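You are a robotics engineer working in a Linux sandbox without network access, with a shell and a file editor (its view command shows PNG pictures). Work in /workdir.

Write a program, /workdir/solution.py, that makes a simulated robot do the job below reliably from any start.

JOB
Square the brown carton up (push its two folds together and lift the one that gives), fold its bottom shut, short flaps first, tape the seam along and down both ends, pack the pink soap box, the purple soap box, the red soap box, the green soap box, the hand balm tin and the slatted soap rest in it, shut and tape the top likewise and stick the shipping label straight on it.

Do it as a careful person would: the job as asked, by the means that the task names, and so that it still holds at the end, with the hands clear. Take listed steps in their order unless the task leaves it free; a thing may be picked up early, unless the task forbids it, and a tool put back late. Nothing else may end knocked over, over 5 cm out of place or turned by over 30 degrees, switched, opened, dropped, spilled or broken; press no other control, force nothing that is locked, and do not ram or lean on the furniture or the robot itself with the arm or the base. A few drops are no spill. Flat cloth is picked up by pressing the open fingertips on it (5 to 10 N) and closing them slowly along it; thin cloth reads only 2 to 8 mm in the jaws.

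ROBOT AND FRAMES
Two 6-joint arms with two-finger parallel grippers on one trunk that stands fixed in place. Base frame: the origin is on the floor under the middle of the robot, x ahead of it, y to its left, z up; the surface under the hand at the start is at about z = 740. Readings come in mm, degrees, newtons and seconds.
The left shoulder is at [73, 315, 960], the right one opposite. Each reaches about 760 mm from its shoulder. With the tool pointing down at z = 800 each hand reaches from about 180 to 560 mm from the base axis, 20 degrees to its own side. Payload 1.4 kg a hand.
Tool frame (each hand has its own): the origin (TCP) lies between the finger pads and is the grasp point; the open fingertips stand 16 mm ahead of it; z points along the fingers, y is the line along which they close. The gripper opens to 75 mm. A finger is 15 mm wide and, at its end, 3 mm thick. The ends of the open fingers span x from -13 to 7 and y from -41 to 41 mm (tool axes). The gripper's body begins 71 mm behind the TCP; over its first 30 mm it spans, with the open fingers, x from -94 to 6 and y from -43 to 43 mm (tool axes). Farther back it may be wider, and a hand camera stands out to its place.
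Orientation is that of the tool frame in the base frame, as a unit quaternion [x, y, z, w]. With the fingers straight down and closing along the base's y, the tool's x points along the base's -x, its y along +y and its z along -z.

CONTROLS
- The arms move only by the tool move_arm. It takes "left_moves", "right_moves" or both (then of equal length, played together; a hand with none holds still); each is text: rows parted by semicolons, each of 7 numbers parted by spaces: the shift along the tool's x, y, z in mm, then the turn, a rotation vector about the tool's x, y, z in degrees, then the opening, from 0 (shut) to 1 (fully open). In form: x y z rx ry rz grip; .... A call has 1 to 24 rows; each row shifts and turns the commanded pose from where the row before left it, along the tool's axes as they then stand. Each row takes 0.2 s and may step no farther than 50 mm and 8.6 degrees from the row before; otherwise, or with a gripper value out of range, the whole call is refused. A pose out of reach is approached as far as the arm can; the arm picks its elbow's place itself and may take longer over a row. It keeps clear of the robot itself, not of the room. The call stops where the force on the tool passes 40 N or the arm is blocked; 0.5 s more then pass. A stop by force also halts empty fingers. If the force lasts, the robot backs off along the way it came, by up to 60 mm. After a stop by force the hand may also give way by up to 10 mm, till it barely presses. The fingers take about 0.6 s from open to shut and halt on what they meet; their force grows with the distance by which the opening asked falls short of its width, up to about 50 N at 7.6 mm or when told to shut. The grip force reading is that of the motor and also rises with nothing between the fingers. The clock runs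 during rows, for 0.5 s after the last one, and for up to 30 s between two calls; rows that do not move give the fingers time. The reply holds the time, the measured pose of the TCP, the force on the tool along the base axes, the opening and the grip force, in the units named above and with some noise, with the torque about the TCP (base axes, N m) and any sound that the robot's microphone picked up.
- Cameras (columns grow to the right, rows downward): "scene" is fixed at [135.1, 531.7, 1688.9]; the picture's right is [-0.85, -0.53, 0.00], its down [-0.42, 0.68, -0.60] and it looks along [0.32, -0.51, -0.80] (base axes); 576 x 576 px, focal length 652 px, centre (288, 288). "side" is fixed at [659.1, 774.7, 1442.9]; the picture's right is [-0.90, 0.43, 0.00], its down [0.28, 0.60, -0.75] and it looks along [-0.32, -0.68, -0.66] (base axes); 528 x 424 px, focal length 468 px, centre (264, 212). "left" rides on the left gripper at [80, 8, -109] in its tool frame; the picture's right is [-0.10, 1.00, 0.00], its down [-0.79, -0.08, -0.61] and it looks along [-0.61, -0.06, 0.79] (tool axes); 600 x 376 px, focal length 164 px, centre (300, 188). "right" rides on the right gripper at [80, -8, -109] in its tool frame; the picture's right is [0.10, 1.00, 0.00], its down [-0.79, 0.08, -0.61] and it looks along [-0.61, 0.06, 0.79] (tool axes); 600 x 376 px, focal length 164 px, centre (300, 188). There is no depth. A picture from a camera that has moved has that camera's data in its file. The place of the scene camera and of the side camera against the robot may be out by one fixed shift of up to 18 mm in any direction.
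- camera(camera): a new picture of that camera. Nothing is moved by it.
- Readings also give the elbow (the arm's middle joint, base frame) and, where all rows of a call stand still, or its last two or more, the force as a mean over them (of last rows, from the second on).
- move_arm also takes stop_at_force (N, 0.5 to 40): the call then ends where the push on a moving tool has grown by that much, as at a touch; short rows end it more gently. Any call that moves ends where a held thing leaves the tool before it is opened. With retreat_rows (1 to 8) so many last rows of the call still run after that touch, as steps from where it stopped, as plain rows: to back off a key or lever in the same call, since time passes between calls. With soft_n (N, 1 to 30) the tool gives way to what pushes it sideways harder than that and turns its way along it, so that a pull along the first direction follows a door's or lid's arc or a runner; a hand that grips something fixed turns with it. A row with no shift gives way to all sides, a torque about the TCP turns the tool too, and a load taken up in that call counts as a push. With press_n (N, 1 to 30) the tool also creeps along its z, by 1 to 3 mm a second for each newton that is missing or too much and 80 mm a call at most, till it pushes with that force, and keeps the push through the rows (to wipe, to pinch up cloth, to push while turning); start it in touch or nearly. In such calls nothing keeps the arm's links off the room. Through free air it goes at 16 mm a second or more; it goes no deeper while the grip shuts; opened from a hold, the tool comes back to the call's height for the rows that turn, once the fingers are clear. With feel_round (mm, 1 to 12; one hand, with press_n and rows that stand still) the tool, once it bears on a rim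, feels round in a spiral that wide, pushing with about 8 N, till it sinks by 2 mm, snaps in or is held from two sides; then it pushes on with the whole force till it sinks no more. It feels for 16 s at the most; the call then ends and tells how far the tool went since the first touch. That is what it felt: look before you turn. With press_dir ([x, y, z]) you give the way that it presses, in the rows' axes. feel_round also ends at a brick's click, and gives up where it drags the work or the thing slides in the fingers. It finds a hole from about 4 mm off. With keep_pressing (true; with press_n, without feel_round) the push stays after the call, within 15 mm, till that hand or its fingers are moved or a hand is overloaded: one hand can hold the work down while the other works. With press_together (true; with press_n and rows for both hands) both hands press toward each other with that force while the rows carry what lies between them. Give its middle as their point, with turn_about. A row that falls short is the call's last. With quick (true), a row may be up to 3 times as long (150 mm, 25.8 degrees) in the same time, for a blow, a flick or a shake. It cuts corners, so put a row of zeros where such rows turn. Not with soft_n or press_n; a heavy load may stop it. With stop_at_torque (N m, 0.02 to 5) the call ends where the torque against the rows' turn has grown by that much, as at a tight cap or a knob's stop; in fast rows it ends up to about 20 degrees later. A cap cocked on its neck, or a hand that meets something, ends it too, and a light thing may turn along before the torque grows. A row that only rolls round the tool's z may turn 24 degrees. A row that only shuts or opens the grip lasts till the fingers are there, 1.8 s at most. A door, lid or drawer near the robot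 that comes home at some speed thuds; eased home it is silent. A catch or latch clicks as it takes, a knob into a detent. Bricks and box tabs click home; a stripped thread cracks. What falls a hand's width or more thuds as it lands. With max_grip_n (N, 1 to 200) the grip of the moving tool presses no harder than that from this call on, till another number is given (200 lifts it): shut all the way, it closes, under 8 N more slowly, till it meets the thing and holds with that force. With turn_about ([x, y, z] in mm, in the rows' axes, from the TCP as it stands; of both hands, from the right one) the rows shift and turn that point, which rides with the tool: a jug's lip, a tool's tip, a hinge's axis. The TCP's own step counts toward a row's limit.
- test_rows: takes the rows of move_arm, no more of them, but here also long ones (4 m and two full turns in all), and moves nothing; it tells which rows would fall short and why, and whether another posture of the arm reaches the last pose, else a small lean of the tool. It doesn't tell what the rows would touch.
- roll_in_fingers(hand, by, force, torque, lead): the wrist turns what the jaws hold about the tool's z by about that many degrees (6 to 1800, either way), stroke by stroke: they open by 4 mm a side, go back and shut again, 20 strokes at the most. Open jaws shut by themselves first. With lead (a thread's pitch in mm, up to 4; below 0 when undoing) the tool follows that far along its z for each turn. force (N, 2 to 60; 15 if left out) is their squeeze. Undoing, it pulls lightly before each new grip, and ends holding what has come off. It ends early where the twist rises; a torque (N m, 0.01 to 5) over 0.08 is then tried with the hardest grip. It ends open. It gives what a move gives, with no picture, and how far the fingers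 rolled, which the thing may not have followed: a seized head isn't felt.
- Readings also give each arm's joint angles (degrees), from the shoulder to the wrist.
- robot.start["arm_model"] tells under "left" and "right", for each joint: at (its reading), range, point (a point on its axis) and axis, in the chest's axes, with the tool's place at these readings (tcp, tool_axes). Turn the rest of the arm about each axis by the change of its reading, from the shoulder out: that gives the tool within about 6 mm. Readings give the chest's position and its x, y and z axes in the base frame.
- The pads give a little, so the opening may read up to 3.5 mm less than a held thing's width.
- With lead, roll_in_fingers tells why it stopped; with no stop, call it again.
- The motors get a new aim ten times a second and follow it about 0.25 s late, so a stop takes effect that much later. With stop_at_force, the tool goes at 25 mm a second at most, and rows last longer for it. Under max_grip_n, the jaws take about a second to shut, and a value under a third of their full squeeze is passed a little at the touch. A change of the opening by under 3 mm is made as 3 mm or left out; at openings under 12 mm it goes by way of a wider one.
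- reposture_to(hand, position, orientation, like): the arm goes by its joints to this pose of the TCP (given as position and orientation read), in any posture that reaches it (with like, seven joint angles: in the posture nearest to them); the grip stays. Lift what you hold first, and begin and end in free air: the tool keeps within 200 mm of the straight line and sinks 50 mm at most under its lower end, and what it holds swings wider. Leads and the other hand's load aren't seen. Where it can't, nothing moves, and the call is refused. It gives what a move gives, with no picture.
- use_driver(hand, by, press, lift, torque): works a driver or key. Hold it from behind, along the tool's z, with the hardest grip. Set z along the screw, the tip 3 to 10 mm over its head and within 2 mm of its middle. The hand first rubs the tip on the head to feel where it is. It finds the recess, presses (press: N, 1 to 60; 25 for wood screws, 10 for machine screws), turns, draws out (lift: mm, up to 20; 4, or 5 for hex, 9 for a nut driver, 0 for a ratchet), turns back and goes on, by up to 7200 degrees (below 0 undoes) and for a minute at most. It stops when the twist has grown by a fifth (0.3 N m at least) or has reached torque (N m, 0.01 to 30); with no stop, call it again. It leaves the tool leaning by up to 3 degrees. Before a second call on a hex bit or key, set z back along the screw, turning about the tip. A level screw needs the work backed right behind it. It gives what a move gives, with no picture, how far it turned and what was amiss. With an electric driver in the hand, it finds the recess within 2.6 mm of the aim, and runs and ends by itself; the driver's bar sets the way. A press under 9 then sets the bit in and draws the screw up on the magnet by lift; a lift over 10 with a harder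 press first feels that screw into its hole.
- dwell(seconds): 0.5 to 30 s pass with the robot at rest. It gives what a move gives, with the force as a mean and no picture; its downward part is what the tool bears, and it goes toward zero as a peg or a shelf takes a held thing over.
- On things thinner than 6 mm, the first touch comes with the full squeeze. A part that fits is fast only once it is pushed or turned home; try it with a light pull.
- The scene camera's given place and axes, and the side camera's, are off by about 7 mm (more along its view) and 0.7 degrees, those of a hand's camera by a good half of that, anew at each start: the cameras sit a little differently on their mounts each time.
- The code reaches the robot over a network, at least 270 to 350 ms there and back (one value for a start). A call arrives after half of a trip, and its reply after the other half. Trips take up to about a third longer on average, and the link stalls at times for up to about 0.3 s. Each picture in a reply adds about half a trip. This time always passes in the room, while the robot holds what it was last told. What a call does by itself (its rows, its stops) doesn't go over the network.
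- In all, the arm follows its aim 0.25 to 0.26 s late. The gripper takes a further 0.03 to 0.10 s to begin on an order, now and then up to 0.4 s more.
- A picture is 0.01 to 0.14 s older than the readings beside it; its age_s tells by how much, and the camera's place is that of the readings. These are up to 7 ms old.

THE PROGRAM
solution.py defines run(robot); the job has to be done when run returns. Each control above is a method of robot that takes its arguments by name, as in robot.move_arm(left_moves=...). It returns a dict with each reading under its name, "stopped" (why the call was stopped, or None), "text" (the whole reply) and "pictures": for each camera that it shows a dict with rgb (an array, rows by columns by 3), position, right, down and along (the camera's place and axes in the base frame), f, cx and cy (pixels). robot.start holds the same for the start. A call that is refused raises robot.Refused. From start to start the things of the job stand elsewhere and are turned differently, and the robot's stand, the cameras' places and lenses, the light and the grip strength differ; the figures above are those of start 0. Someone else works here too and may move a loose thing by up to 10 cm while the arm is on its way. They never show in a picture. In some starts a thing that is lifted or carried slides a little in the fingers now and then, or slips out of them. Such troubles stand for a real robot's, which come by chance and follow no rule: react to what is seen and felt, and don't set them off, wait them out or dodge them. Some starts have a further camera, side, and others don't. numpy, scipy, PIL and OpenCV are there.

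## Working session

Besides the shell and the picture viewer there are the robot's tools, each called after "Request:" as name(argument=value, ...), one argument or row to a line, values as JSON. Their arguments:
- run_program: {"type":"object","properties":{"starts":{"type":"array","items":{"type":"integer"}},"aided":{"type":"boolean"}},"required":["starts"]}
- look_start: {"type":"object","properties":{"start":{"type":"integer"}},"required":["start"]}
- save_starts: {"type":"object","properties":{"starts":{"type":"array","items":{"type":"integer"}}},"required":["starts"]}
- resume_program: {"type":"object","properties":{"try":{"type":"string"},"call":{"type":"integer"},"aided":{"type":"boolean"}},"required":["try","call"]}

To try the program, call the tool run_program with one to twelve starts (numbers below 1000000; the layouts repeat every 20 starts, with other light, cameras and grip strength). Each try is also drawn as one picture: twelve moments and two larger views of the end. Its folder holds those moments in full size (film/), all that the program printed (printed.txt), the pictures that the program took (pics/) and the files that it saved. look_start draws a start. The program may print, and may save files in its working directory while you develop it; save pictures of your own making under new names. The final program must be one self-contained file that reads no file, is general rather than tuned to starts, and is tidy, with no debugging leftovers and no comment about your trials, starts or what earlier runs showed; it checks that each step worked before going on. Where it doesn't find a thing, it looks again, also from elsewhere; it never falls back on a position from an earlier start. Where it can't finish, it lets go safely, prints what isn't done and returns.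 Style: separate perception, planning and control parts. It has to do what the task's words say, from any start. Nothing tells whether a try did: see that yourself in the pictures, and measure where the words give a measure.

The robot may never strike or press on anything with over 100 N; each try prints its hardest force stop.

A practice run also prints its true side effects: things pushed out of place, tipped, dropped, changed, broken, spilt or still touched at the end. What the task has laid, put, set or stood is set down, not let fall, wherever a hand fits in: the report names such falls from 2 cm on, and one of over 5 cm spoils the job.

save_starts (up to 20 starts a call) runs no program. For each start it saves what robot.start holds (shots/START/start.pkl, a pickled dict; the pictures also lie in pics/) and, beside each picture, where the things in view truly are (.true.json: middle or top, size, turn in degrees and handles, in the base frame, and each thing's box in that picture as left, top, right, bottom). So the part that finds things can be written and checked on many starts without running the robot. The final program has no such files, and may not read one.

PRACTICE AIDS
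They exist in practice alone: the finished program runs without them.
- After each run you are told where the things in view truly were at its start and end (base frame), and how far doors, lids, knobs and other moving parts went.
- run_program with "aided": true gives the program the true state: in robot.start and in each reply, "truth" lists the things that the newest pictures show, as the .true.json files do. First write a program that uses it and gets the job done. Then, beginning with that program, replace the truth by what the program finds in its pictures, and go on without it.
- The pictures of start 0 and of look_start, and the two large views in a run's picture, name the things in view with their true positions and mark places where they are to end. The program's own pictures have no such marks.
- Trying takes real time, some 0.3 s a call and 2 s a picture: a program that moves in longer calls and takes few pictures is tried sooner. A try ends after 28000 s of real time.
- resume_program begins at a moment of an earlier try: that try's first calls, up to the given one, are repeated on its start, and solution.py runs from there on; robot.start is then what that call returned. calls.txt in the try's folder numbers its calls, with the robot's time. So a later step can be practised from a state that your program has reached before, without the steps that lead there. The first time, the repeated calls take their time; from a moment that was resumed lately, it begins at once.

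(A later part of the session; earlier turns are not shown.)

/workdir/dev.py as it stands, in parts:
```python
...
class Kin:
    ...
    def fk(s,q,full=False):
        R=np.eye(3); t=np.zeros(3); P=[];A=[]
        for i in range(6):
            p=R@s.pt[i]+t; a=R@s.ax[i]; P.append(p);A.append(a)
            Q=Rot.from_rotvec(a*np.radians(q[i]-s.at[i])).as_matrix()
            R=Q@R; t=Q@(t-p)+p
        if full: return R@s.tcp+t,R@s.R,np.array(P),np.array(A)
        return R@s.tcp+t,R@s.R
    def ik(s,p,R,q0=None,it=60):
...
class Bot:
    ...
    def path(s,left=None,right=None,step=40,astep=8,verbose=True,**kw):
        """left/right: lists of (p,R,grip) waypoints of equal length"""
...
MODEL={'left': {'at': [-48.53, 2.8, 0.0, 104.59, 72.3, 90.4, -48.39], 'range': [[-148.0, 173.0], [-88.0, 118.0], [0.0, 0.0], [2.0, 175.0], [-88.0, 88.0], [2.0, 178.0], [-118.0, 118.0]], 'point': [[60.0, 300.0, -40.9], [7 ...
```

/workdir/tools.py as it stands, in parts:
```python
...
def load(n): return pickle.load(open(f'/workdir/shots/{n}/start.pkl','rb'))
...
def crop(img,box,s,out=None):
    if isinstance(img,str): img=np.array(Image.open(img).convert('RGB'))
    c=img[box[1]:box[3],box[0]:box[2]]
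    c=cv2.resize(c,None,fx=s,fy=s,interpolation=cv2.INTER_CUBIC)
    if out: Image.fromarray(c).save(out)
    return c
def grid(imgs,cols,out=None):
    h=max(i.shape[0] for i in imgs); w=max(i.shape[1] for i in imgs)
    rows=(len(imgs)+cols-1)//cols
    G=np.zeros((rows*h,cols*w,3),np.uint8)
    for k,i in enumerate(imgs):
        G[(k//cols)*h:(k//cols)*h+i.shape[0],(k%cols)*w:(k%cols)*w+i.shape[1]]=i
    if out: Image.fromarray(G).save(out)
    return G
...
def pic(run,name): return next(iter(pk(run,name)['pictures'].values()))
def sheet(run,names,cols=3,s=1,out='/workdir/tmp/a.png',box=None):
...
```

View /workdir/tmp/g0.png

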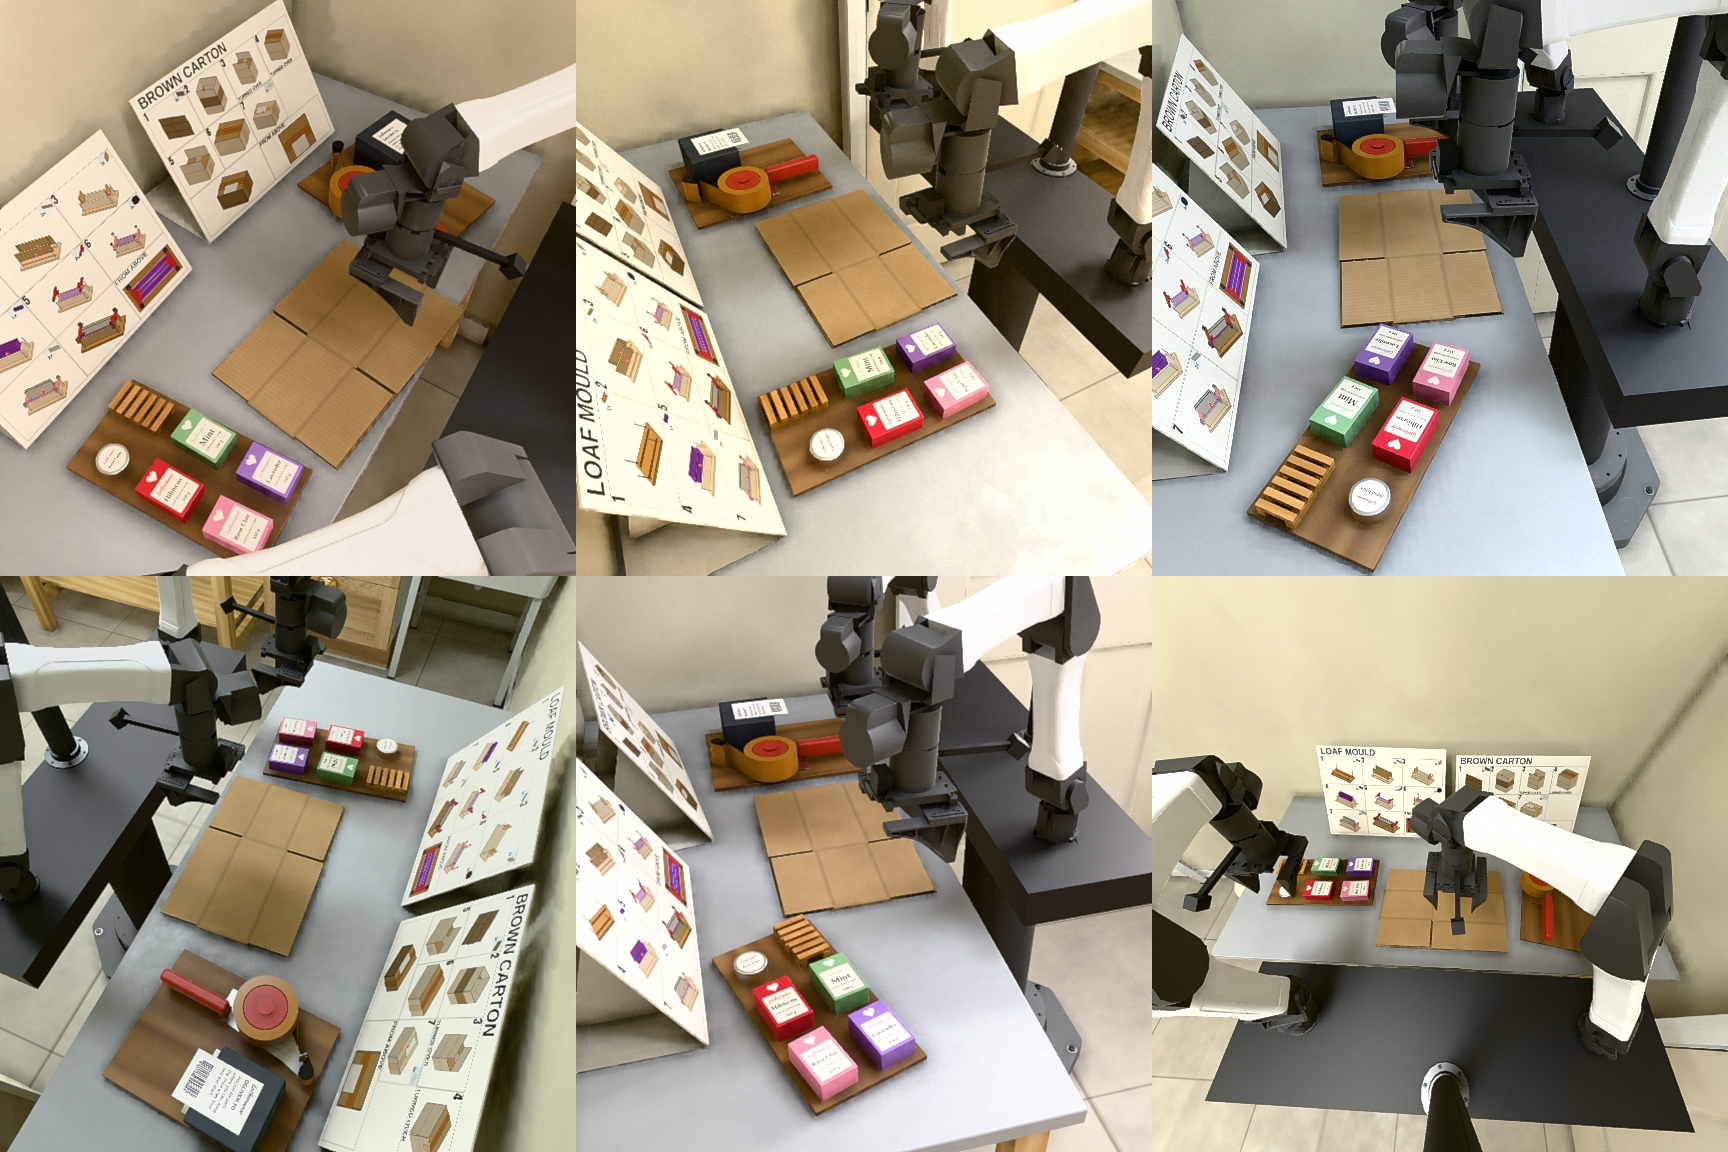

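View /workdir/tmp/g2.png

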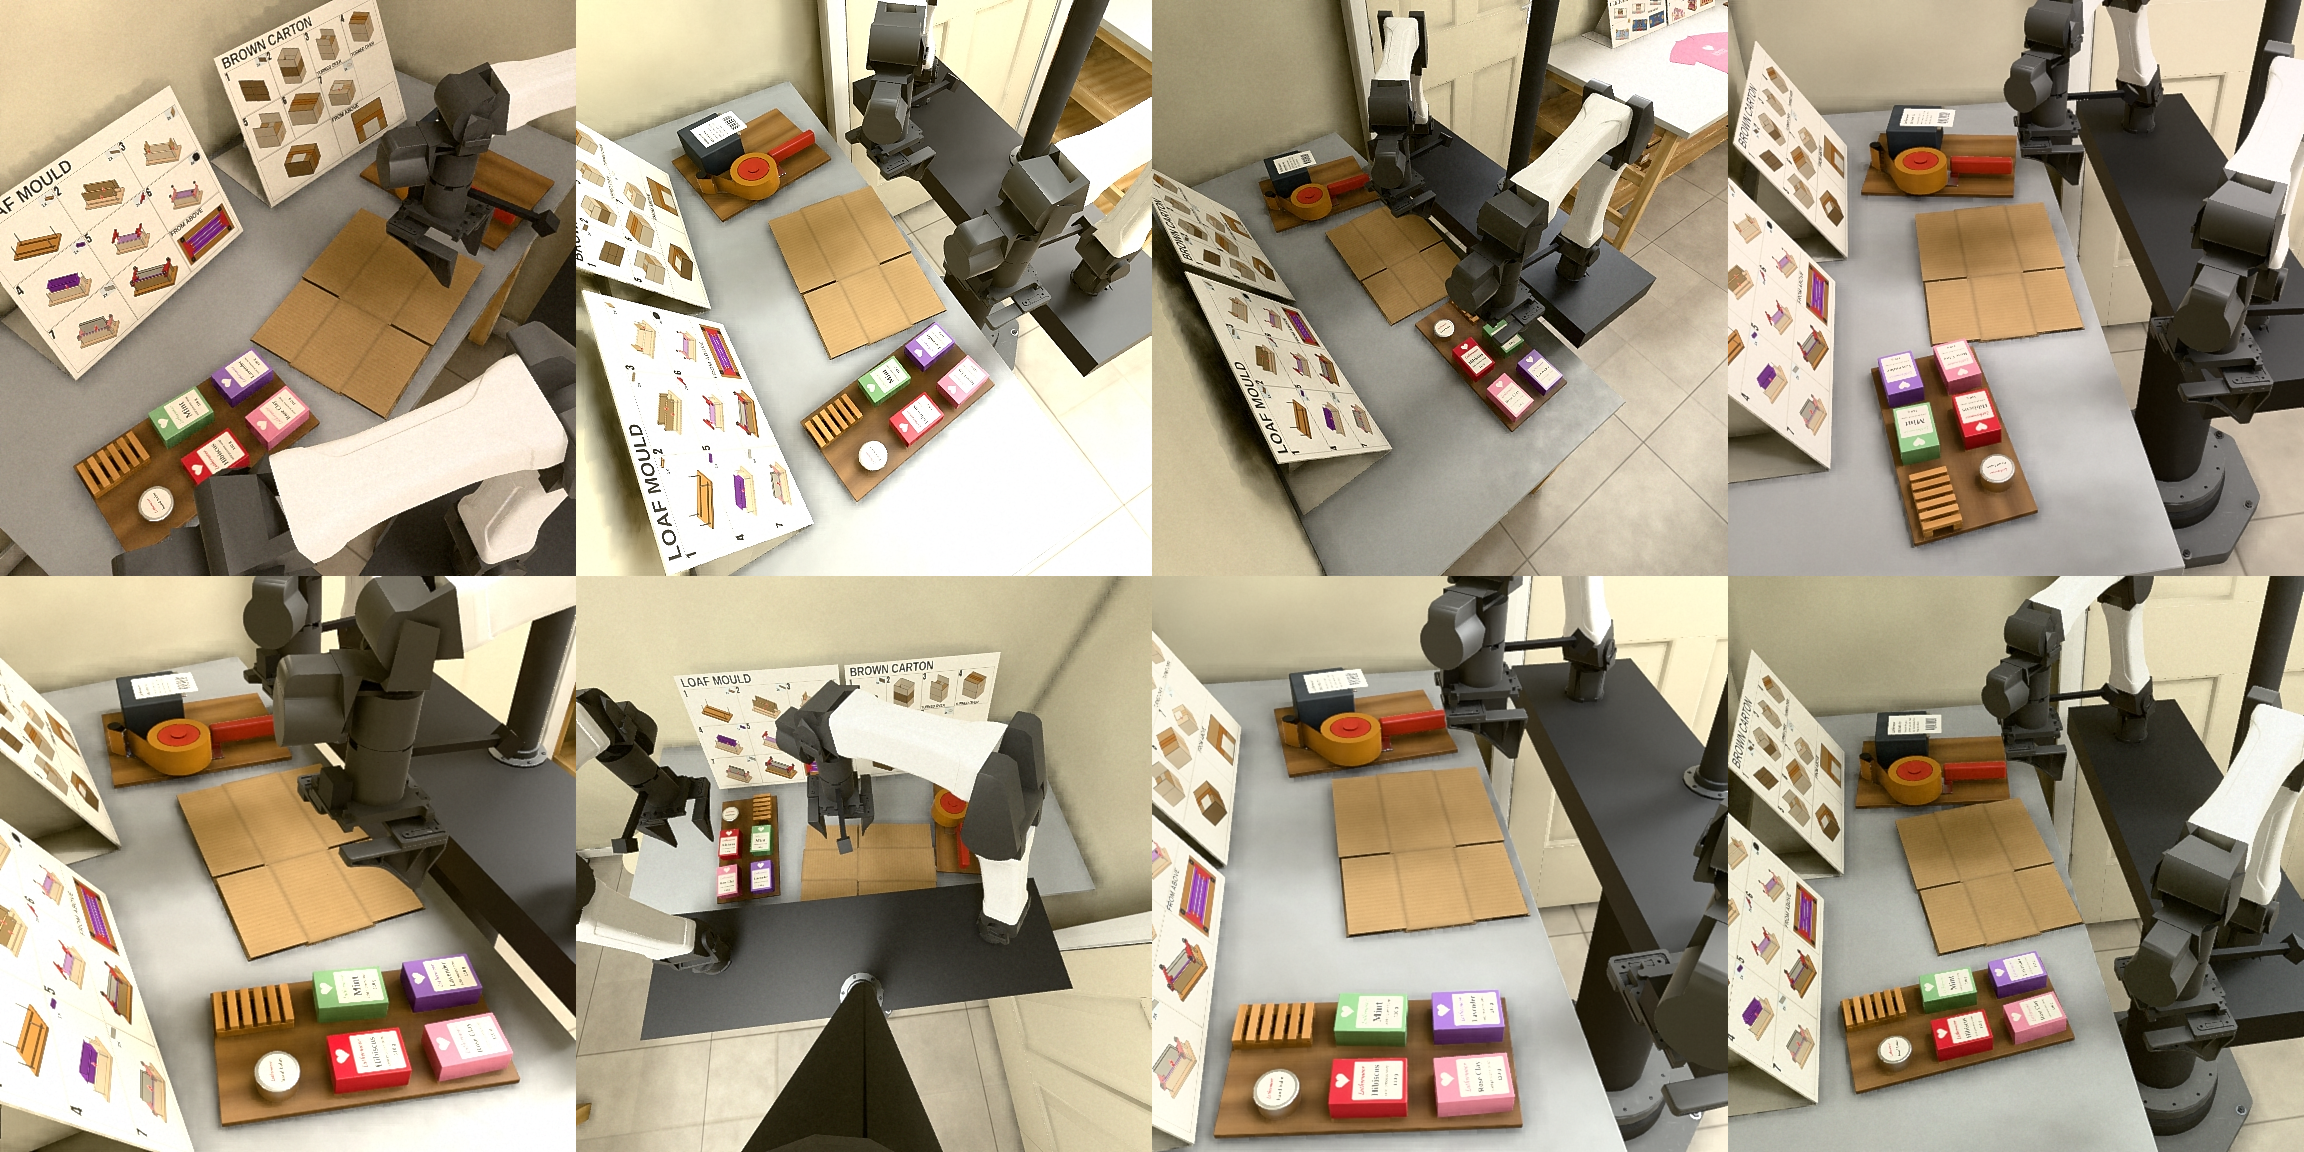

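```bash
cd /workdir && python3 -c "
from tools import *
sheet(4,['a%d'%i for i in range(10)],cols=3,s=0.8)
"
```

```text
(no output)
```

View /workdir/tmp/a.png

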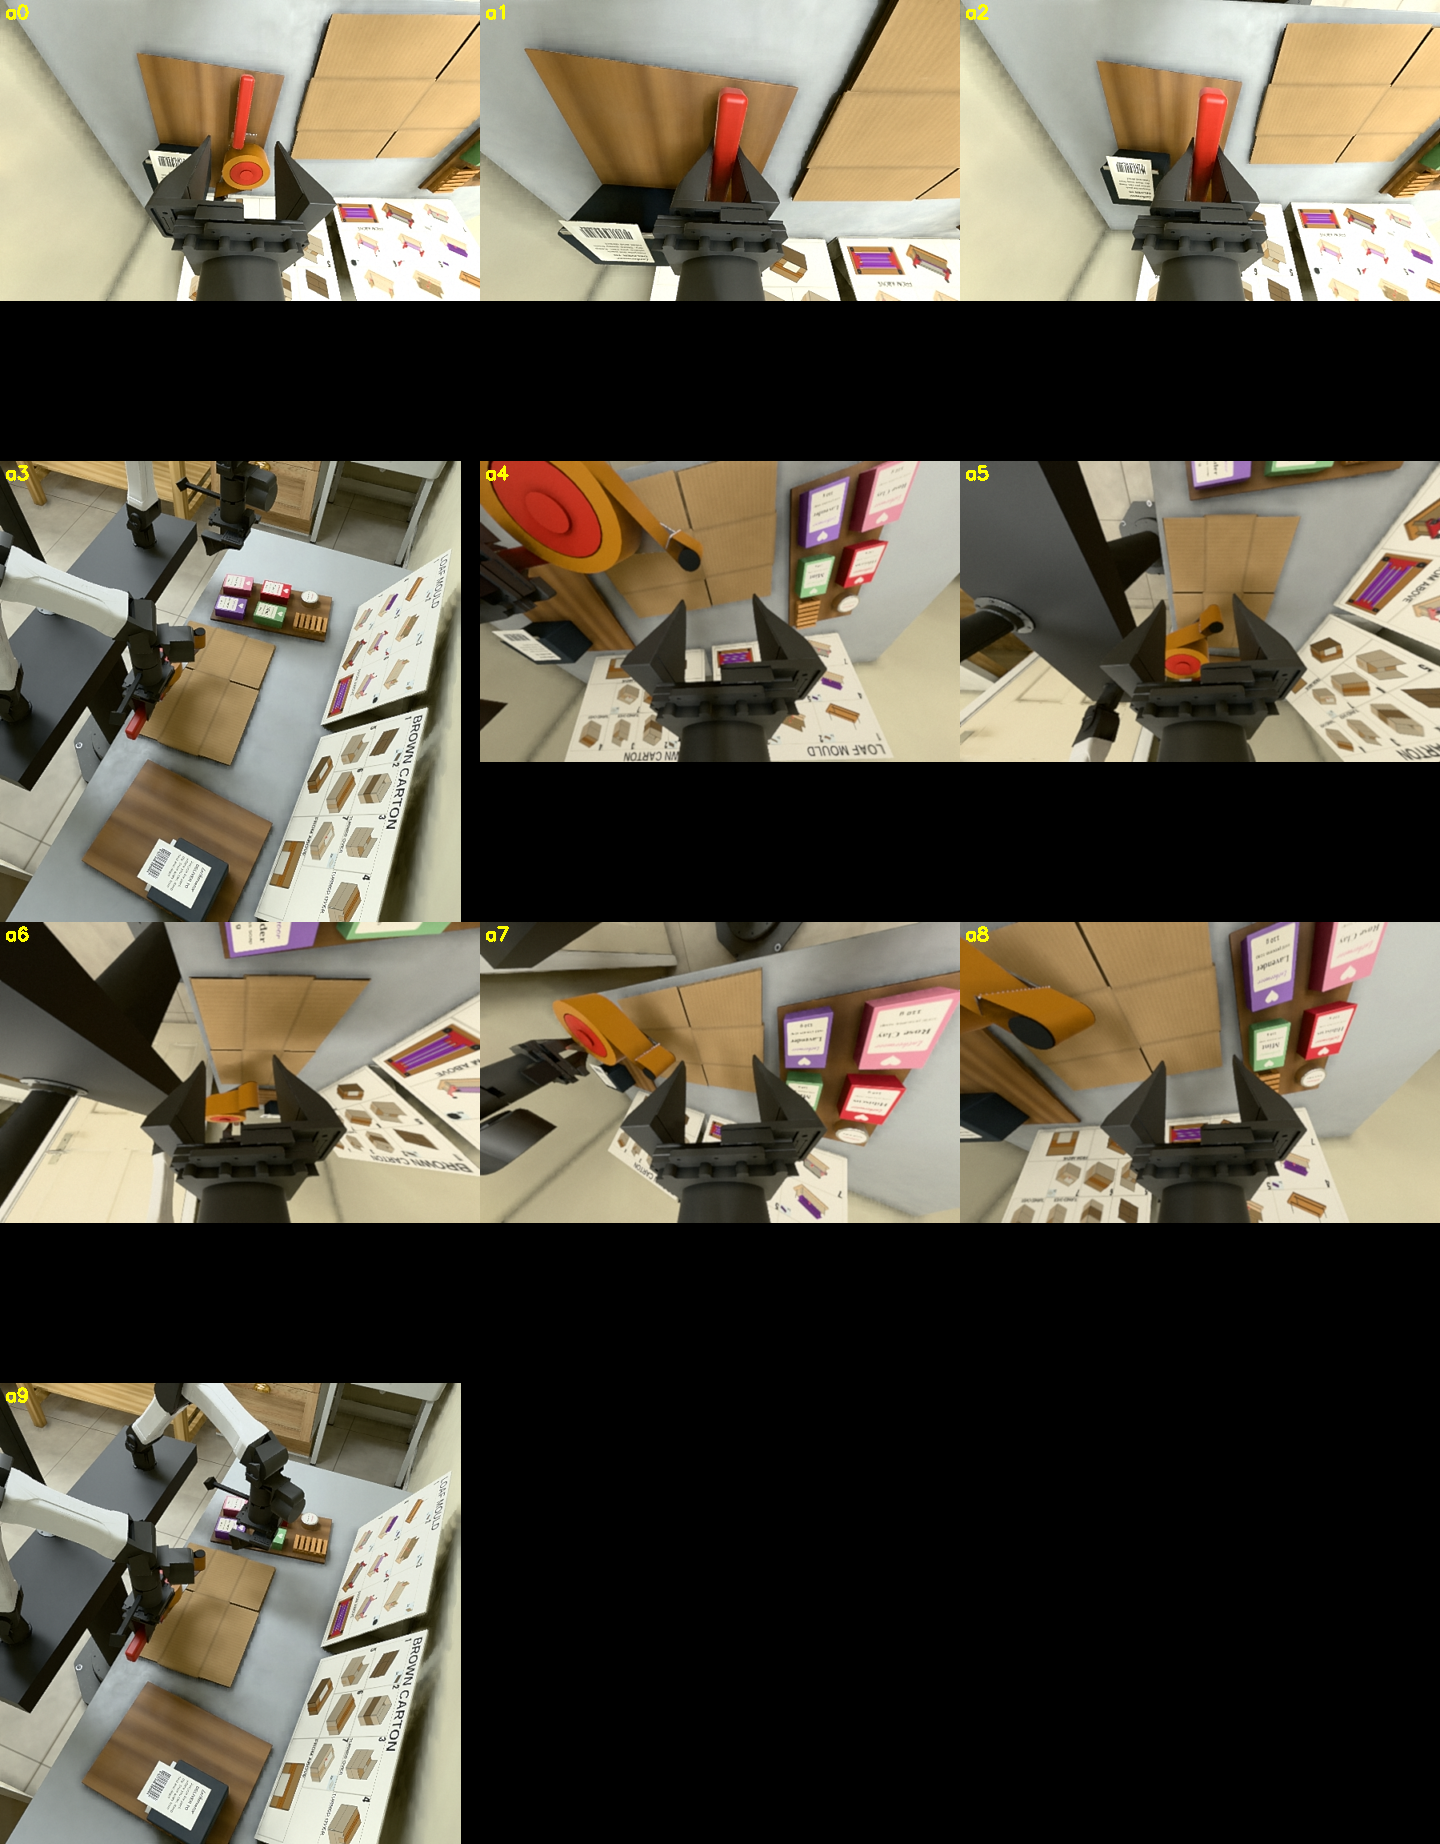

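```bash
cd /workdir && python3 -c "
from tools import *
a=crop(pic(4,'a4')['rgb'],(0,0,320,180),3)
b=crop(pic(4,'a8')['rgb'],(0,20,240,200),3)
c=crop(pic(4,'a7')['rgb'],(60,70,300,220),3)
d=crop(pic(4,'a5')['rgb'],(230,150,390,290),3)
grid([a,b,c,d],2,'tmp/a.png')
"
```

```text
(no output)
```

View /workdir/tmp/a.png

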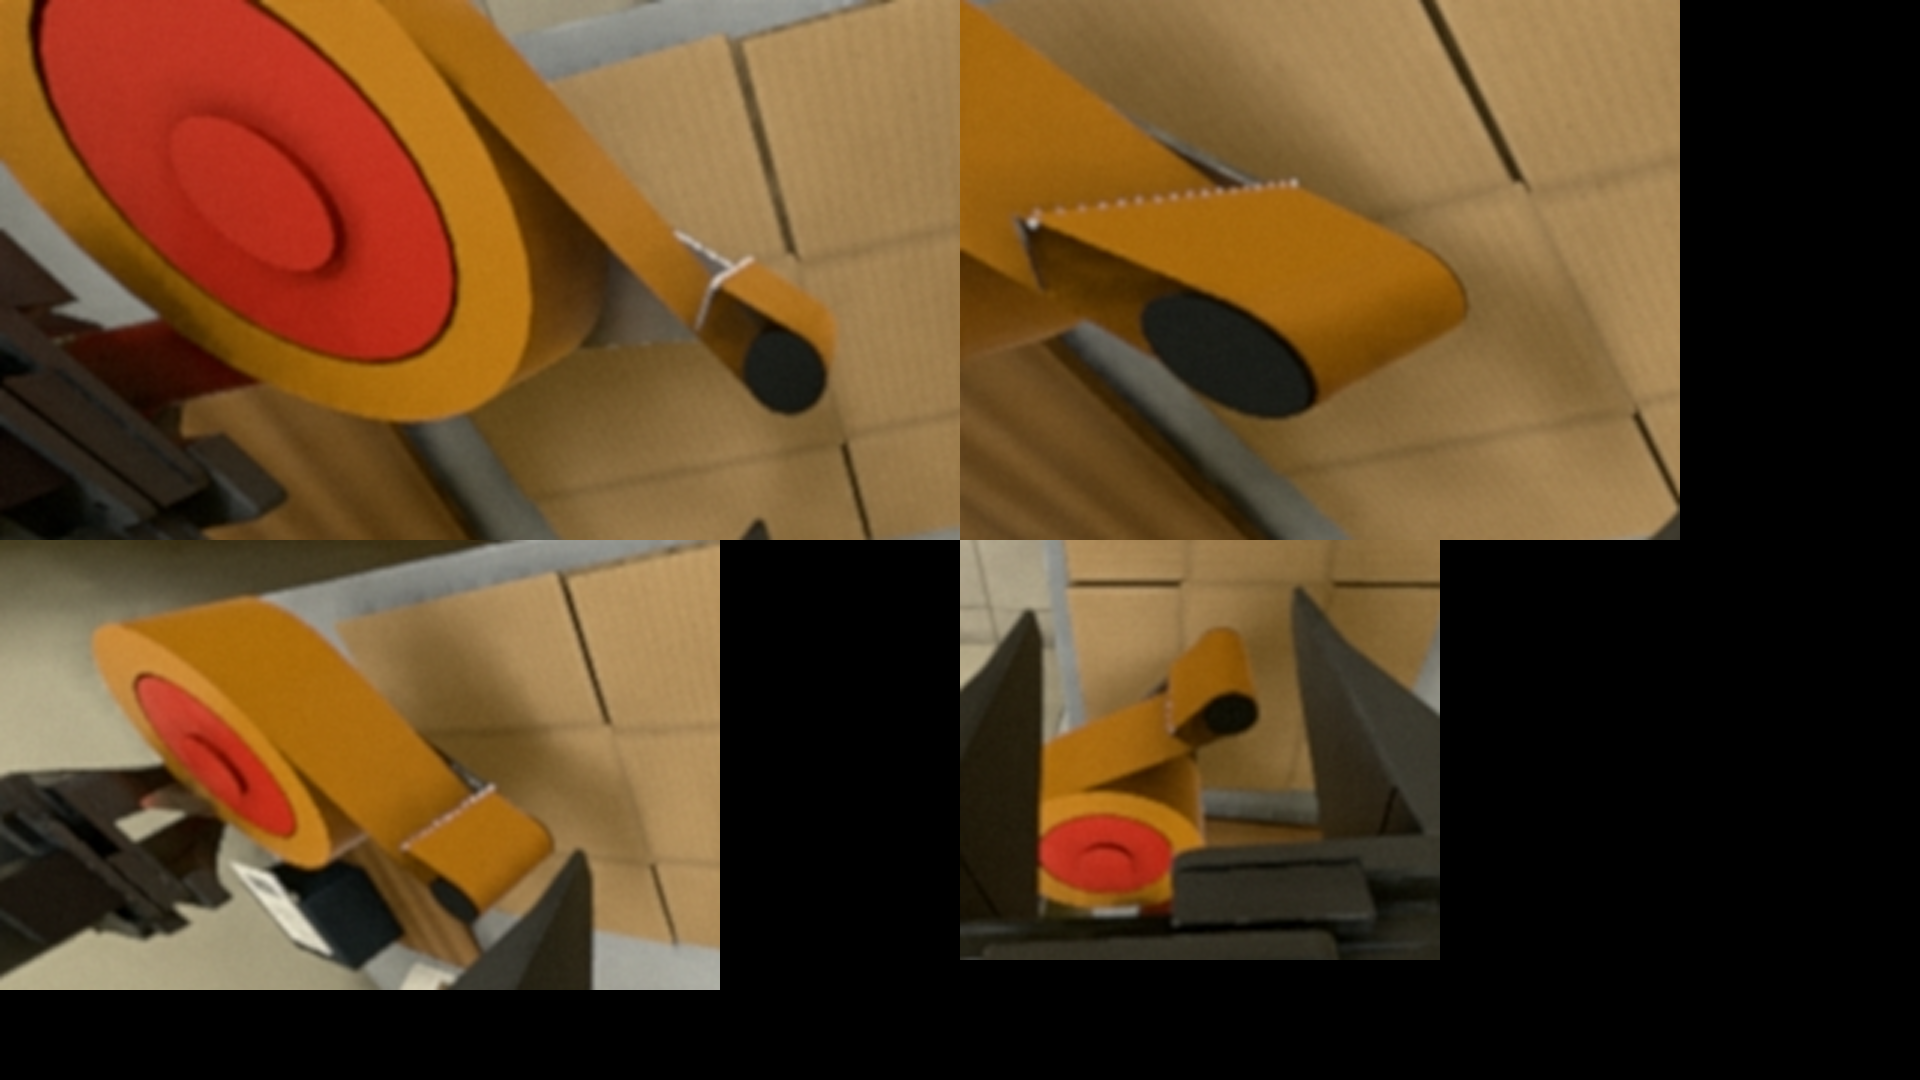

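```bash
cd /workdir && cat > tmp/kp.py <<'E'
import sys; sys.path.insert(0,'/workdir')
exec(open('/workdir/dev.py').read())
import glob
np.set_printoptions(precision=2)
D=[]
for f in sorted(glob.glob('/workdir/runs/*/rec.pkl')):
    F=open(f,'rb')
    while True:
        try: r=pickle.load(F)
        except EOFError: break
        if r['stopped']: continue
        for h in('left','right'):
            K=Kin(MODEL[h]); q=np.array(r[h+'_joint angles'])[[0,1,3,4,5,6]]
            p=np.array(r[h+'_position']); R=Rot.from_quat(r[h+'_orientation']).as_matrix()
            q0,e0=K.ik(p,R,q); q1,e1=K.ik(*r['cmd'][h],q)
            _,_,P,A=K.fk(q0,True)
            tau=np.cross(A,p-P)@np.array(r[h+'_ft_force'])/1000+A@np.array(r[h+'_torque'])
            D.append(np.r_[np.radians(q0-q1),tau,q0-q])
D=np.array(D)
for j in range(6):
    d,t=D[:,j],D[:,6+j]; k=(d@t)/(d@d); print(j,k,(t@t)/(d@t),np.std(t-k*d),np.abs(t).max(), 'q diff',D[:,12+j].mean(),D[:,12+j].std())
E
python3 tmp/kp.py; python3 -c "
from tools import *
s=load(3); print(s['text'][:1800]); print(s.keys())
for n in range(0,20,4):
  m=load(n)['arm_model']['right']; print(m['at'],m['point'][0],m['point'][1],m['tcp'])
"
```

```text
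0 307.53215921163803 314.7913333229004 0.6519089237232198 10.53595 q diff 0.00881820072773944 0.039982619909939454
1 278.42192094688437 372.99572678421833 0.9224031076962906 6.334232486999102 q diff -0.010656220475540788 0.05250587044558961
2 9.31367237082777 2573.8396613924333 0.838941234128443 2.6603321700611207 q diff 0.0201903817520118 0.07647601490259685
3 15.28700126734654 22.49410477317935 0.301513291374154 1.7028971053482247 q diff -0.02611342377009349 0.0833089232610801
4 13.76626912446109 13.884390958827998 0.1551769197634617 4.5541479918499865 q diff -0.002314154606076082 0.04694999053106981
5 10.643084841806422 10.833427491122547 0.05038501568119813 1.067228091291415 q diff 0.009957210770736412 0.0624218786168675
time_s: 0.0
left_position: [303.6, 254.3, 967.4]
left_orientation: [0.001, 1.0, 0.003, 0.002]
left_ft_force: [-0.8, -0.3, -0.5]
left_torque: [-0.01, -0.03, -0.01]
left_gripper_width: 75.0
left_gripper_force: 0.1
left_joint angles: [9.3, 4.1, 0.0, 103.2, 72.6, 90.4, 9.2]
left_elbow: [97.8, 294.2, 1223.2]
right_position: [269.4, -46.3, 967.7]
right_orientation: [-0.001, 1.0, 0.003, 0.0]
right_ft_force: [-0.6, 0.3, -0.1]
right_torque: [0.01, 0.02, 0.0]
right_gripper_width: 75.0
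right_gripper_force: 0.1
right_joint angles: [44.9, 18.8, 0.0, 85.3, 75.6, 89.7, 44.9]
right_elbow: [135.1, -226.0, 1209.9]
chest position: [0.0, -0.0, 960.0]
chest axes: [[1.0, 0.0, 0.0], [0.0, 1.0, 0.0], [0.0, 0.0, 1.0]]
dict_keys(['stopped', 'text', 'time_s', 'left_position', 'left_orientation', 'left_ft_force', 'left_torque', 'left_gripper_width', 'left_gripper_force', 'left_joint angles', 'left_elbow', 'right_position', 'right_orientation', 'right_ft_force', 'right_torque', 'right_gripper_width', 'right_gripper_force', 'right_joint angles', 'right_elbow', 'chest position', 'chest axes', 'pictures', 'arm_model'])
[46.73, 22.44, 0.0, 80.44, 77.43, 90.27, 46.54] [60.0, -300.0, -40.9] [73.7, -285.4, 0.0] [271.4, -30.1, 7.6]
[54.26, 38.16, 0.0, 56.33, 84.24, 90.04, 54.17] [60.0, -300.0, -40.9] [71.7, -283.8, 0.0] [271.6, 54.9, 7.4]
[45.62, 20.25, 0.0, 83.4, 76.11, 90.07, 45.59] [60.0, -300.0, -40.9] [74.0, -285.7, 0.0] [271.2, -39.6, 7.7]
[49.15, 27.37, 0.0, 73.25, 79.16, 89.76, 49.06] [60.0, -300.0, -40.9] [73.1, -284.9, 0.0] [273.3, -1.5, 8.0]
[45.21, 19.35, 0.0, 84.67, 75.96, 89.81, 45.07] [60.0, -300.0, -40.9] [74.1, -285.8, 0.0] [269.1, -44.4, 7.8]
```

```bash
cd /workdir && cat >> tmp/kp.py <<'E'
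U=np.unique(D[:,:12].round(4),axis=0)
W=300
im=np.full((2*W,3*W,3),255,np.uint8)
import cv2
for j in range(6):
    d,t=np.degrees(U[:,j]),U[:,6+j]; sd,st=np.abs(d).max()*1.1,np.abs(t).max()*1.1
    ox,oy=(j%3)*W+W//2,(j//3)*W+W//2
    cv2.line(im,(ox-140,oy),(ox+140,oy),(200,200,200)); cv2.line(im,(ox,oy-140),(ox,oy+140),(200,200,200))
    for a,b in zip(d,t): cv2.circle(im,(int(ox+a/sd*140),int(oy-b/st*140)),2,(0,0,255),-1)
    cv2.putText(im,f'j{j} {sd:.1f}deg {st:.1f}Nm',(ox-140,oy-130),0,0.5,(0,0,0))
cv2.imwrite('/workdir/tmp/a.png',im)
E
python3 tmp/kp.py >/dev/null
```

```text
(no output)
```

View /workdir/tmp/a.png

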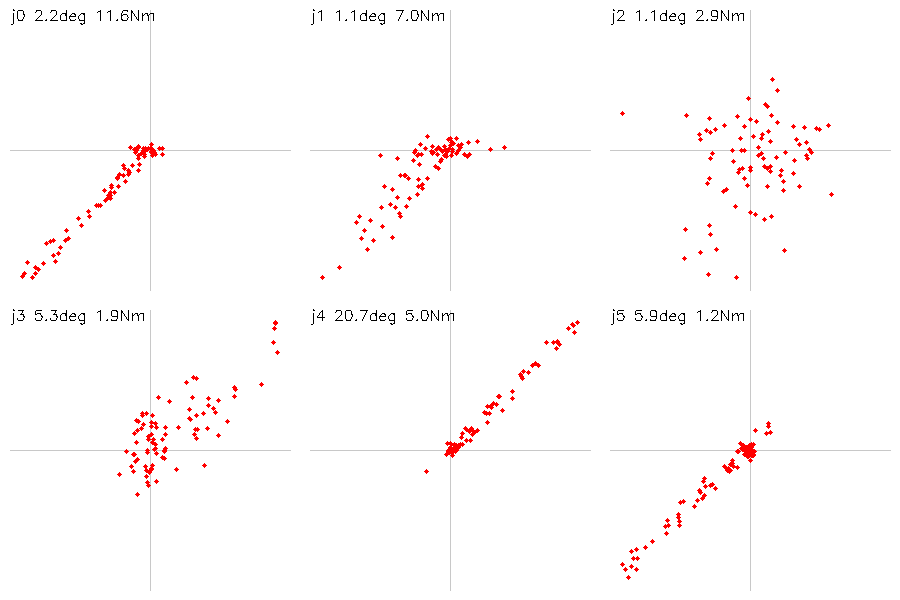

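```bash
cd /workdir && mkdir -p src old && mv dev.py exp.py old/ && cat > src/a_geometry.py <<'E'
import numpy as np
import cv2
from scipy import ndimage
from scipy.optimize import least_squares
from scipy.spatial.transform import Rotation

# --------------------------------------------------------------------------------------
# Geometry (mm, degrees, newtons; base frame unless said otherwise)
# --------------------------------------------------------------------------------------
X, Y, Z = np.eye(3)
SIDE = {"left": 1, "right": -1}
HANDS = tuple(SIDE)


def vec(*v):
    return np.array(v, float)


def unit(v):
    return np.asarray(v, float) / np.linalg.norm(v)


def sin(deg):
    return np.sin(np.radians(deg))


def cos(deg):
    return np.cos(np.radians(deg))


def wrap(deg, period=360.0):
    return (deg + period / 2) % period - period / 2


def rot(axis, deg):
    return cv2.Rodrigues(unit(axis) * np.radians(deg))[0]


def rotvec(R):
    return np.degrees(Rotation.from_matrix(R).as_rotvec())


def from_rotvec(v):
    return cv2.Rodrigues(np.radians(np.asarray(v, float)))[0]


def heading(v):
    return np.degrees(np.arctan2(v[1], v[0]))


DOWN = np.diag([-1.0, 1.0, -1.0])


class Pose:
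    """A rigid placement. pose @ other chains two of them, pose(x, y, z) places a point."""

    def __init__(self, p=(0, 0, 0), R=None):
        self.p = np.array(p, float)
        self.R = np.eye(3) if R is None else np.array(R, float)

    def __matmul__(self, other):
        return Pose(self.p + self.R @ other.p, self.R @ other.R)

    def __call__(self, *point):
        return self.apply(vec(*point))

    def apply(self, points):
        return np.asarray(points, float) @ self.R.T + self.p

    def inv(self):
        return Pose(-self.R.T @ self.p, self.R.T)

    def shifted(self, by):
        return Pose(self.p + by, self.R)

    def turned(self, R, about):
        return Pose(about + R @ (self.p - about), R @ self.R)

    def toward(self, other, part):
        turn = from_rotvec(rotvec(self.R.T @ other.R) * part)
        return Pose(self.p + (other.p - self.p) * part, self.R @ turn)

    @property
    def yaw(self):
        return heading(self.R[:, 0])


def upright(p, yaw):
    return Pose(p, rot(Z, yaw))

E
cat > src/b_arm.py <<'E'

# --------------------------------------------------------------------------------------
# The arms' build
# --------------------------------------------------------------------------------------
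UPPER_ARM, FOREARM, FOREARM_RISE, WRIST_LINK = 264.0, 245.0, 60.0, 74.0
TCP_FROM_WRIST = vec(44, 0, 166)
FINGERTIP = 16.0
FULL_OPENING = 75.0
# azimuth, shoulder, elbow, wrist pitch, wrist swing, roll
JOINT_LOW = vec(-140, -88, 2, -86, -88, -118)
JOINT_HIGH = vec(140, 118, 175, 86, 88, 118)
JOINT_STIFFNESS = vec(300, 300, 300, 15, 14, 11)
TOOL_AT_ZERO = np.array([[0, 0, 1], [0, 1, 0], [-1, 0, 0]], float)


def arm_base(hand):
    return vec(60, 300 * SIDE[hand], 960)


def joints_for(hand, pose):
    """The joint angles that give this tool pose, or None beyond the arm's length."""
    wrist = pose.apply(-TCP_FROM_WRIST) - arm_base(hand)
    azimuth = heading(wrist)
    R = rot(Z, -azimuth) @ pose.R
    swing = np.degrees(np.arcsin(np.clip(R[1, 2], -1, 1)))
    pitch = heading((R[0, 2], -R[2, 2]))
    out = np.hypot(*wrist[:2]) - 20 - WRIST_LINK * cos(pitch)
    up = wrist[2] + WRIST_LINK * sin(pitch)
    fore, span = np.hypot(FOREARM, FOREARM_RISE), np.hypot(out, up)
    if not 40 < span < UPPER_ARM + fore - 3:
        return None
    bend = np.arccos((UPPER_ARM ** 2 + span ** 2 - fore ** 2) / (2 * UPPER_ARM * span))
    upper = heading((out, up)) + np.degrees(bend)
    lower = heading((out - UPPER_ARM * cos(upper), up - UPPER_ARM * sin(upper)))
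    lower -= heading((FOREARM, FOREARM_RISE))
    roll = heading(((rot(Y, pitch) @ rot(Z, swing) @ TOOL_AT_ZERO).T @ R)[:, 0])
    return vec(azimuth, 90 - upper, upper - lower, pitch + lower, swing, roll)


def arm_chain(hand, q):
    """The tool pose, and a point and the direction of each joint's axis."""
    frame = Pose(arm_base(hand))
    links = ((vec(0, 0, 0), Z, q[0]), (vec(20, 0, 0), Y, q[1] - 90), (vec(UPPER_ARM, 0, 0), Y, q[2]),
             (vec(FOREARM, 0, FOREARM_RISE), Y, q[3]), (vec(WRIST_LINK, 0, 0), Z, q[4]),
             (vec(0, 0, 0), X, q[5]))
    points, axes = [], []
    for offset, axis, angle in links:
        frame = frame @ Pose(offset, rot(axis, angle))
        points.append(frame.p)
        axes.append(frame.R @ axis)
    return frame @ Pose(R=TOOL_AT_ZERO) @ Pose(TCP_FROM_WRIST), np.array(points), np.array(axes)


def joint_margin(hand, pose):
    """Degrees left to the nearest joint stop; below zero where the pose is out of reach."""
    q = joints_for(hand, pose)
    return -99.0 if q is None else min((q - JOINT_LOW).min(), (JOINT_HIGH - q).min())


def under_load(hand, pose, force, at=None):
    """What to command so that the soft arm rests at pose while it exerts force at a point."""
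    q = joints_for(hand, pose)
    if q is None:
        return pose
    _, points, axes = arm_chain(hand, q)
    at = pose(0, 0, FINGERTIP) if at is None else at
    torque = np.cross(axes, at - points) @ np.asarray(force, float) / 1000
    return arm_chain(hand, q + np.degrees(torque / JOINT_STIFFNESS))[0]


def tip_pose(point, R):
    """The tool pose that puts the middle between the fingertips at this point."""
    return Pose(point - FINGERTIP * R[:, 2], R)

E
cat > src/c_control.py <<'E'

# --------------------------------------------------------------------------------------
# Control
# --------------------------------------------------------------------------------------
class Trouble(Exception):
    """A step didn't work."""


class Arms:
    """Moves the hands through poses in the base frame and keeps their readings."""

    def __init__(self, robot):
        self.robot = robot
        self.reading = robot.start
        self.aim = {hand: self.pose(hand) for hand in HANDS}
        self.opening = {hand: min(self.width(hand), FULL_OPENING) for hand in HANDS}

    def pose(self, hand):
        turn = Rotation.from_quat(self.reading[hand + "_orientation"])
        return Pose(self.reading[hand + "_position"], turn.as_matrix())

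    def tip(self, hand):
        return self.pose(hand)(0, 0, FINGERTIP)

    def force(self, hand):
        return vec(*self.reading[hand + "_ft_force"])

    def width(self, hand):
        return self.reading[hand + "_gripper_width"]

    def move(self, ways, openings=None, step=40.0, turn=8.0, **options):
        """Leads each hand through its list of poses, in time with the other. False if it was stopped."""
        ways = {hand: [way] if isinstance(way, Pose) else list(way) for hand, way in ways.items()}
        self.opening.update(openings or {})
        rows = {hand: [] for hand in ways}
        last = {hand: self.aim[hand] for hand in ways}
        for goals in zip(*ways.values()):
            legs = [(hand, last[hand], goal) for hand, goal in zip(ways, goals)]
            count = max(max(np.linalg.norm(b.p - a.p) / step, np.linalg.norm(rotvec(a.R.T @ b.R)) / turn)
                        for _, a, b in legs)
            count = max(1, int(np.ceil(count - 1e-6)))
            for hand, a, b in legs:
                rows[hand] += [a.toward(b, (i + 1) / count) for i in range(count)]
                last[hand] = b
        for first in range(0, len(next(iter(rows.values()))), 24):
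            moves = {hand + "_moves": self._rows(hand, rows[hand][first:first + 24]) for hand in ways}
            self._take(self.robot.move_arm(**moves, **options))
            if self.reading["stopped"]:
                self.resync(*ways)
                return False
        return True

    def go(self, hand, way, opening=None, **options):
        return self.move({hand: way}, None if opening is None else {hand: opening}, **options)

    def grip(self, hand, opening, **options):
        self.go(hand, self.aim[hand], opening, **options)
        return self.width(hand)

    def dwell(self, seconds):
        self._take(self.robot.dwell(seconds=seconds))

    def resync(self, *hands):
        """Takes where the hands are for what they were told: true after a stop and in free air."""
        for hand in hands:
            self.aim[hand] = self.pose(hand)

    def picture(self, camera):
        return self.robot.camera(camera=camera)["pictures"][camera]

    def _take(self, reading):
        self.reading = reading

    def _rows(self, hand, poses):
        rows = []
        for pose in poses:
            leg = self.aim[hand].inv() @ pose
            rows.append(" ".join(f"{v:.4f}" for v in (*leg.p, *rotvec(leg.R), self.opening[hand] / FULL_OPENING)))
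            self.aim[hand] = pose
        return ";".join(rows)

E
cat > src/y_dev.py <<'E'

import pickle, time, traceback
np.set_printoptions(precision=1,suppress=True,linewidth=250)
LOG=None
def log(*a):
    global LOG
    if LOG is None: LOG=open('log.txt','w')
    print(*a,file=LOG,flush=True)
class DevArms(Arms):
    n=0; verbose=True; truth=None; npic=0
    def __init__(s,robot):
        super().__init__(robot); s.truth={t['name']:t for t in robot.start.get('truth',[])}; s.all=dict(s.truth)
    def _take(s,r):
        s.reading=r; s.n+=1
        with open('rec.pkl','ab') as f: pickle.dump(dict(n=s.n,aim={h:(s.aim[h].p,s.aim[h].R) for h in HANDS},**{k:v for k,v in r.items() if k not in('pictures','truth')}),f)
        extra=[l for l in r['text'].split('\n') if not l.startswith(('time_s','left_','right_','chest','left joints','right joints'))]
        if s.verbose:
            for h in s.moved: s.show(h)
        if extra: log(f'   TEXT[{s.n}]',[e[:200] for e in extra])
    moved=HANDS
    def show(s,h,tag=''):
        P=s.pose(h); A=s.aim[h]
        log(f"[{s.n}]{tag} {h[0]} t={s.reading['time_s']} p={P.p} e={P.p-A.p} r={rotvec(P.R@A.R.T)} F={s.force(h)} w={s.width(h)}")
    def move(s,ways,*a,**k):
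        s.moved=list(ways)
        for h,w in ways.items():
            for P in ([w] if isinstance(w,Pose) else w):
                if joint_margin(h,P)<0: log('   !!UNREACHABLE',h,P.p,joints_for(h,P))
        return super().move(ways,*a,**k)
    def dwell(s,t): s.moved=HANDS; super().dwell(t)
    def picture(s,c,name=None):
        r=s.robot.camera(camera=c); s.n+=1; s.npic+=1
        s.truth={t['name']:t for t in r.get('truth',[])}; s.all.update(s.truth)
        name=name or f'p{s.n:03d}_{c}'
        pickle.dump(dict(r,state={k:v for k,v in s.reading.items() if k not in('pictures','truth')}),open(name+'.pkl','wb'))
        return r['pictures'][c]
    def see(s,name=None,c='scene'):
        s.picture(c,name); T=s.truth
        log(f'   [{s.n}] carton',name or '',' '.join((''.join(w[0] for w in k[13:].split()).upper() or 'pose')+'='+str(round(v['now']) if 'now' in v else (v.get('centre'),v.get('yaw'),v.get('tilt'))) for k,v in sorted(T.items()) if 'carton' in k and 'inside' not in k))
E
cat > mk <<'E'
#!/bin/bash
cd /workdir; cat src/a_geometry.py src/b_arm.py src/c_control.py src/y_dev.py ${1:-exp.py} > solution.py; python3 -m py_compile solution.py
E
chmod +x mk
cat > base.py <<'E'
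for f in ('a_geometry','b_arm','c_control'): exec(open(f'/workdir/src/{f}.py').read())
np.set_printoptions(precision=1,suppress=True,linewidth=250)
E
python3 -c "
exec(open('base.py').read())
import tools
s=tools.load(3)
for h in HANDS:
    P=Pose(s[h+'_position'],Rotation.from_quat(s[h+'_orientation']).as_matrix())
    q=joints_for(h,P); print(q,s[h+'_joint angles']); T,p,a=arm_chain(h,q); print(T.p-P.p,rotvec(T.R@P.R.T),p[2],s[h+'_elbow'])
    q=vec(20,10,100,30,40,-70); print(joints_for(h,arm_chain(h,q)[0]))
"
cat > exp.py <<'E'
def run(robot):
    b=DevArms(robot)
    C=upright((388,60,740),2); Q=C.R
    T=lambda y,z,R: tip_pose(C(0,y,z),R)
    TF=lambda h,y,z,R,F: under_load(h,T(y,z,R),Q@vec(*F))
    lean=lambda a: Q@rot(X,a)@DOWN
    Rl,Rr=lean(-15),lean(15)
    b.move({'left':[T(120,100,Rl),T(120,15,Rl)],'right':[T(-280,100,Rr),T(-280,15,Rr)]},{'left':0,'right':0})
    b.go('left',T(120,-10,Rl),stop_at_force=4); zl=b.tip('left')[2]-740
    b.go('right',T(-280,-10,Rr),stop_at_force=4); zr=b.tip('right')[2]-740
    def tips(): log('   tips',[C.inv().apply(b.tip(h))-[0,0,z] for h,z in(('left',zl),('right',zr))],b.force('left'),b.force('right'))
    b.move({'left':T(120,zl+2,Rl),'right':T(-280,zr+2,Rr)}); b.resync(*HANDS); b.verbose=False
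    b.move({'left':T(101,zl+2,Rl),'right':T(-285,zr+2,Rr)}); tips()
    Rl,Rr=lean(-30),lean(25); hl,hr=2.5,8.5
    b.move({'left':[T(105,zl+hl,Rl),T(101,zl+hl,Rl)],'right':[T(-280,zr+hr,Rr),T(-276,zr+hr,Rr)]}); tips()
    for F,dz in ((10,0),(20,0),(28,15),(28,30)):
        b.move({'left':TF('left',102-F*.2,zl+hl,Rl,[0,-F,0]),'right':TF('right',-274+F*.15,zr+hr+dz,Rr,[0,F,F*dz/380])},step=8); tips()
    b.see()
    for phi,F in ((20,10),(30,5),(45,3),(60,3),(75,3),(90,3)):
        sh=110*(1-cos(phi))
        b.move({'left':TF('left',101-sh,zl+hl+1,Rl,[0,-F,0]),'right':TF('right',-115-sh-157*cos(phi),zr+2+150*sin(phi),Rr,[0,F,0])},step=10); tips()
        b.see(f's{phi}')
    # let it spring back, then take the ridge between the fingers
    b.go('right',[T(-115-sh-157*cos(p)-10,150*sin(p),Rr) for p in (70,50,35)]+[T(-115-sh-160,100,Rr)],step=20); b.see('back')
    Rl=lean(-50); b.go('left',T(101-sh,zl+5,Rl))
    Rr=lean(20)
    ridge=lambda p:(-115-sh-160*cos(p),5+160*sin(p))
    def V(p,F=(0,0,0)):
        y,z=ridge(p); return TF('right',y+16,z-8,Rr,F)
    b.go('right',[T(-115-sh-160,150,Rr),V(35).shifted(vec(0,-8,40)),V(35).shifted(vec(0,-8,5))],50); tips()
    for p in (50,70,90,100,110):
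        b.go('right',V(p,(0,2,-2 if p<90 else -6)),step=10); tips(); b.see(f'v{p}')
    b.go('left',[T(101-sh+70,zl+25,Rl),T(101-sh+160,120,lean(-20))],step=20); tips(); b.see('w')
    for p in (120,130,140):
        b.go('right',V(p,(0,0,-4)),step=10); tips(); b.see(f'v{p}')
    b.go('right',[V(p).shifted(vec(0,0,6)) for p in (130,120,110,100,90)]+[V(90).shifted(vec(0,0,60))],step=15); b.see('e0'); b.dwell(5); b.see('e1')
E
./mk
```

```text
[ -9.3   4.1 103.3  72.5   0.4  -9.1] [9.3, 4.1, 0.0, 103.2, 72.6, 90.4, 9.2]
[-0.  0. -0.] [0. 0. 0.] [  98.3  293.8 1223.3] [97.8, 294.2, 1223.2]
[ 20.  10. 100.  30.  40. -70.]
[44.9 18.9 85.4 75.5  0.2 44.8] [44.9, 18.8, 0.0, 85.3, 75.6, 89.7, 44.9]
[0. 0. 0.] [ 0. -0.  0.] [ 134.6 -225.6 1209.8] [135.1, -226.0, 1209.9]
[ 20.  10. 100.  30.  40. -70.]
```

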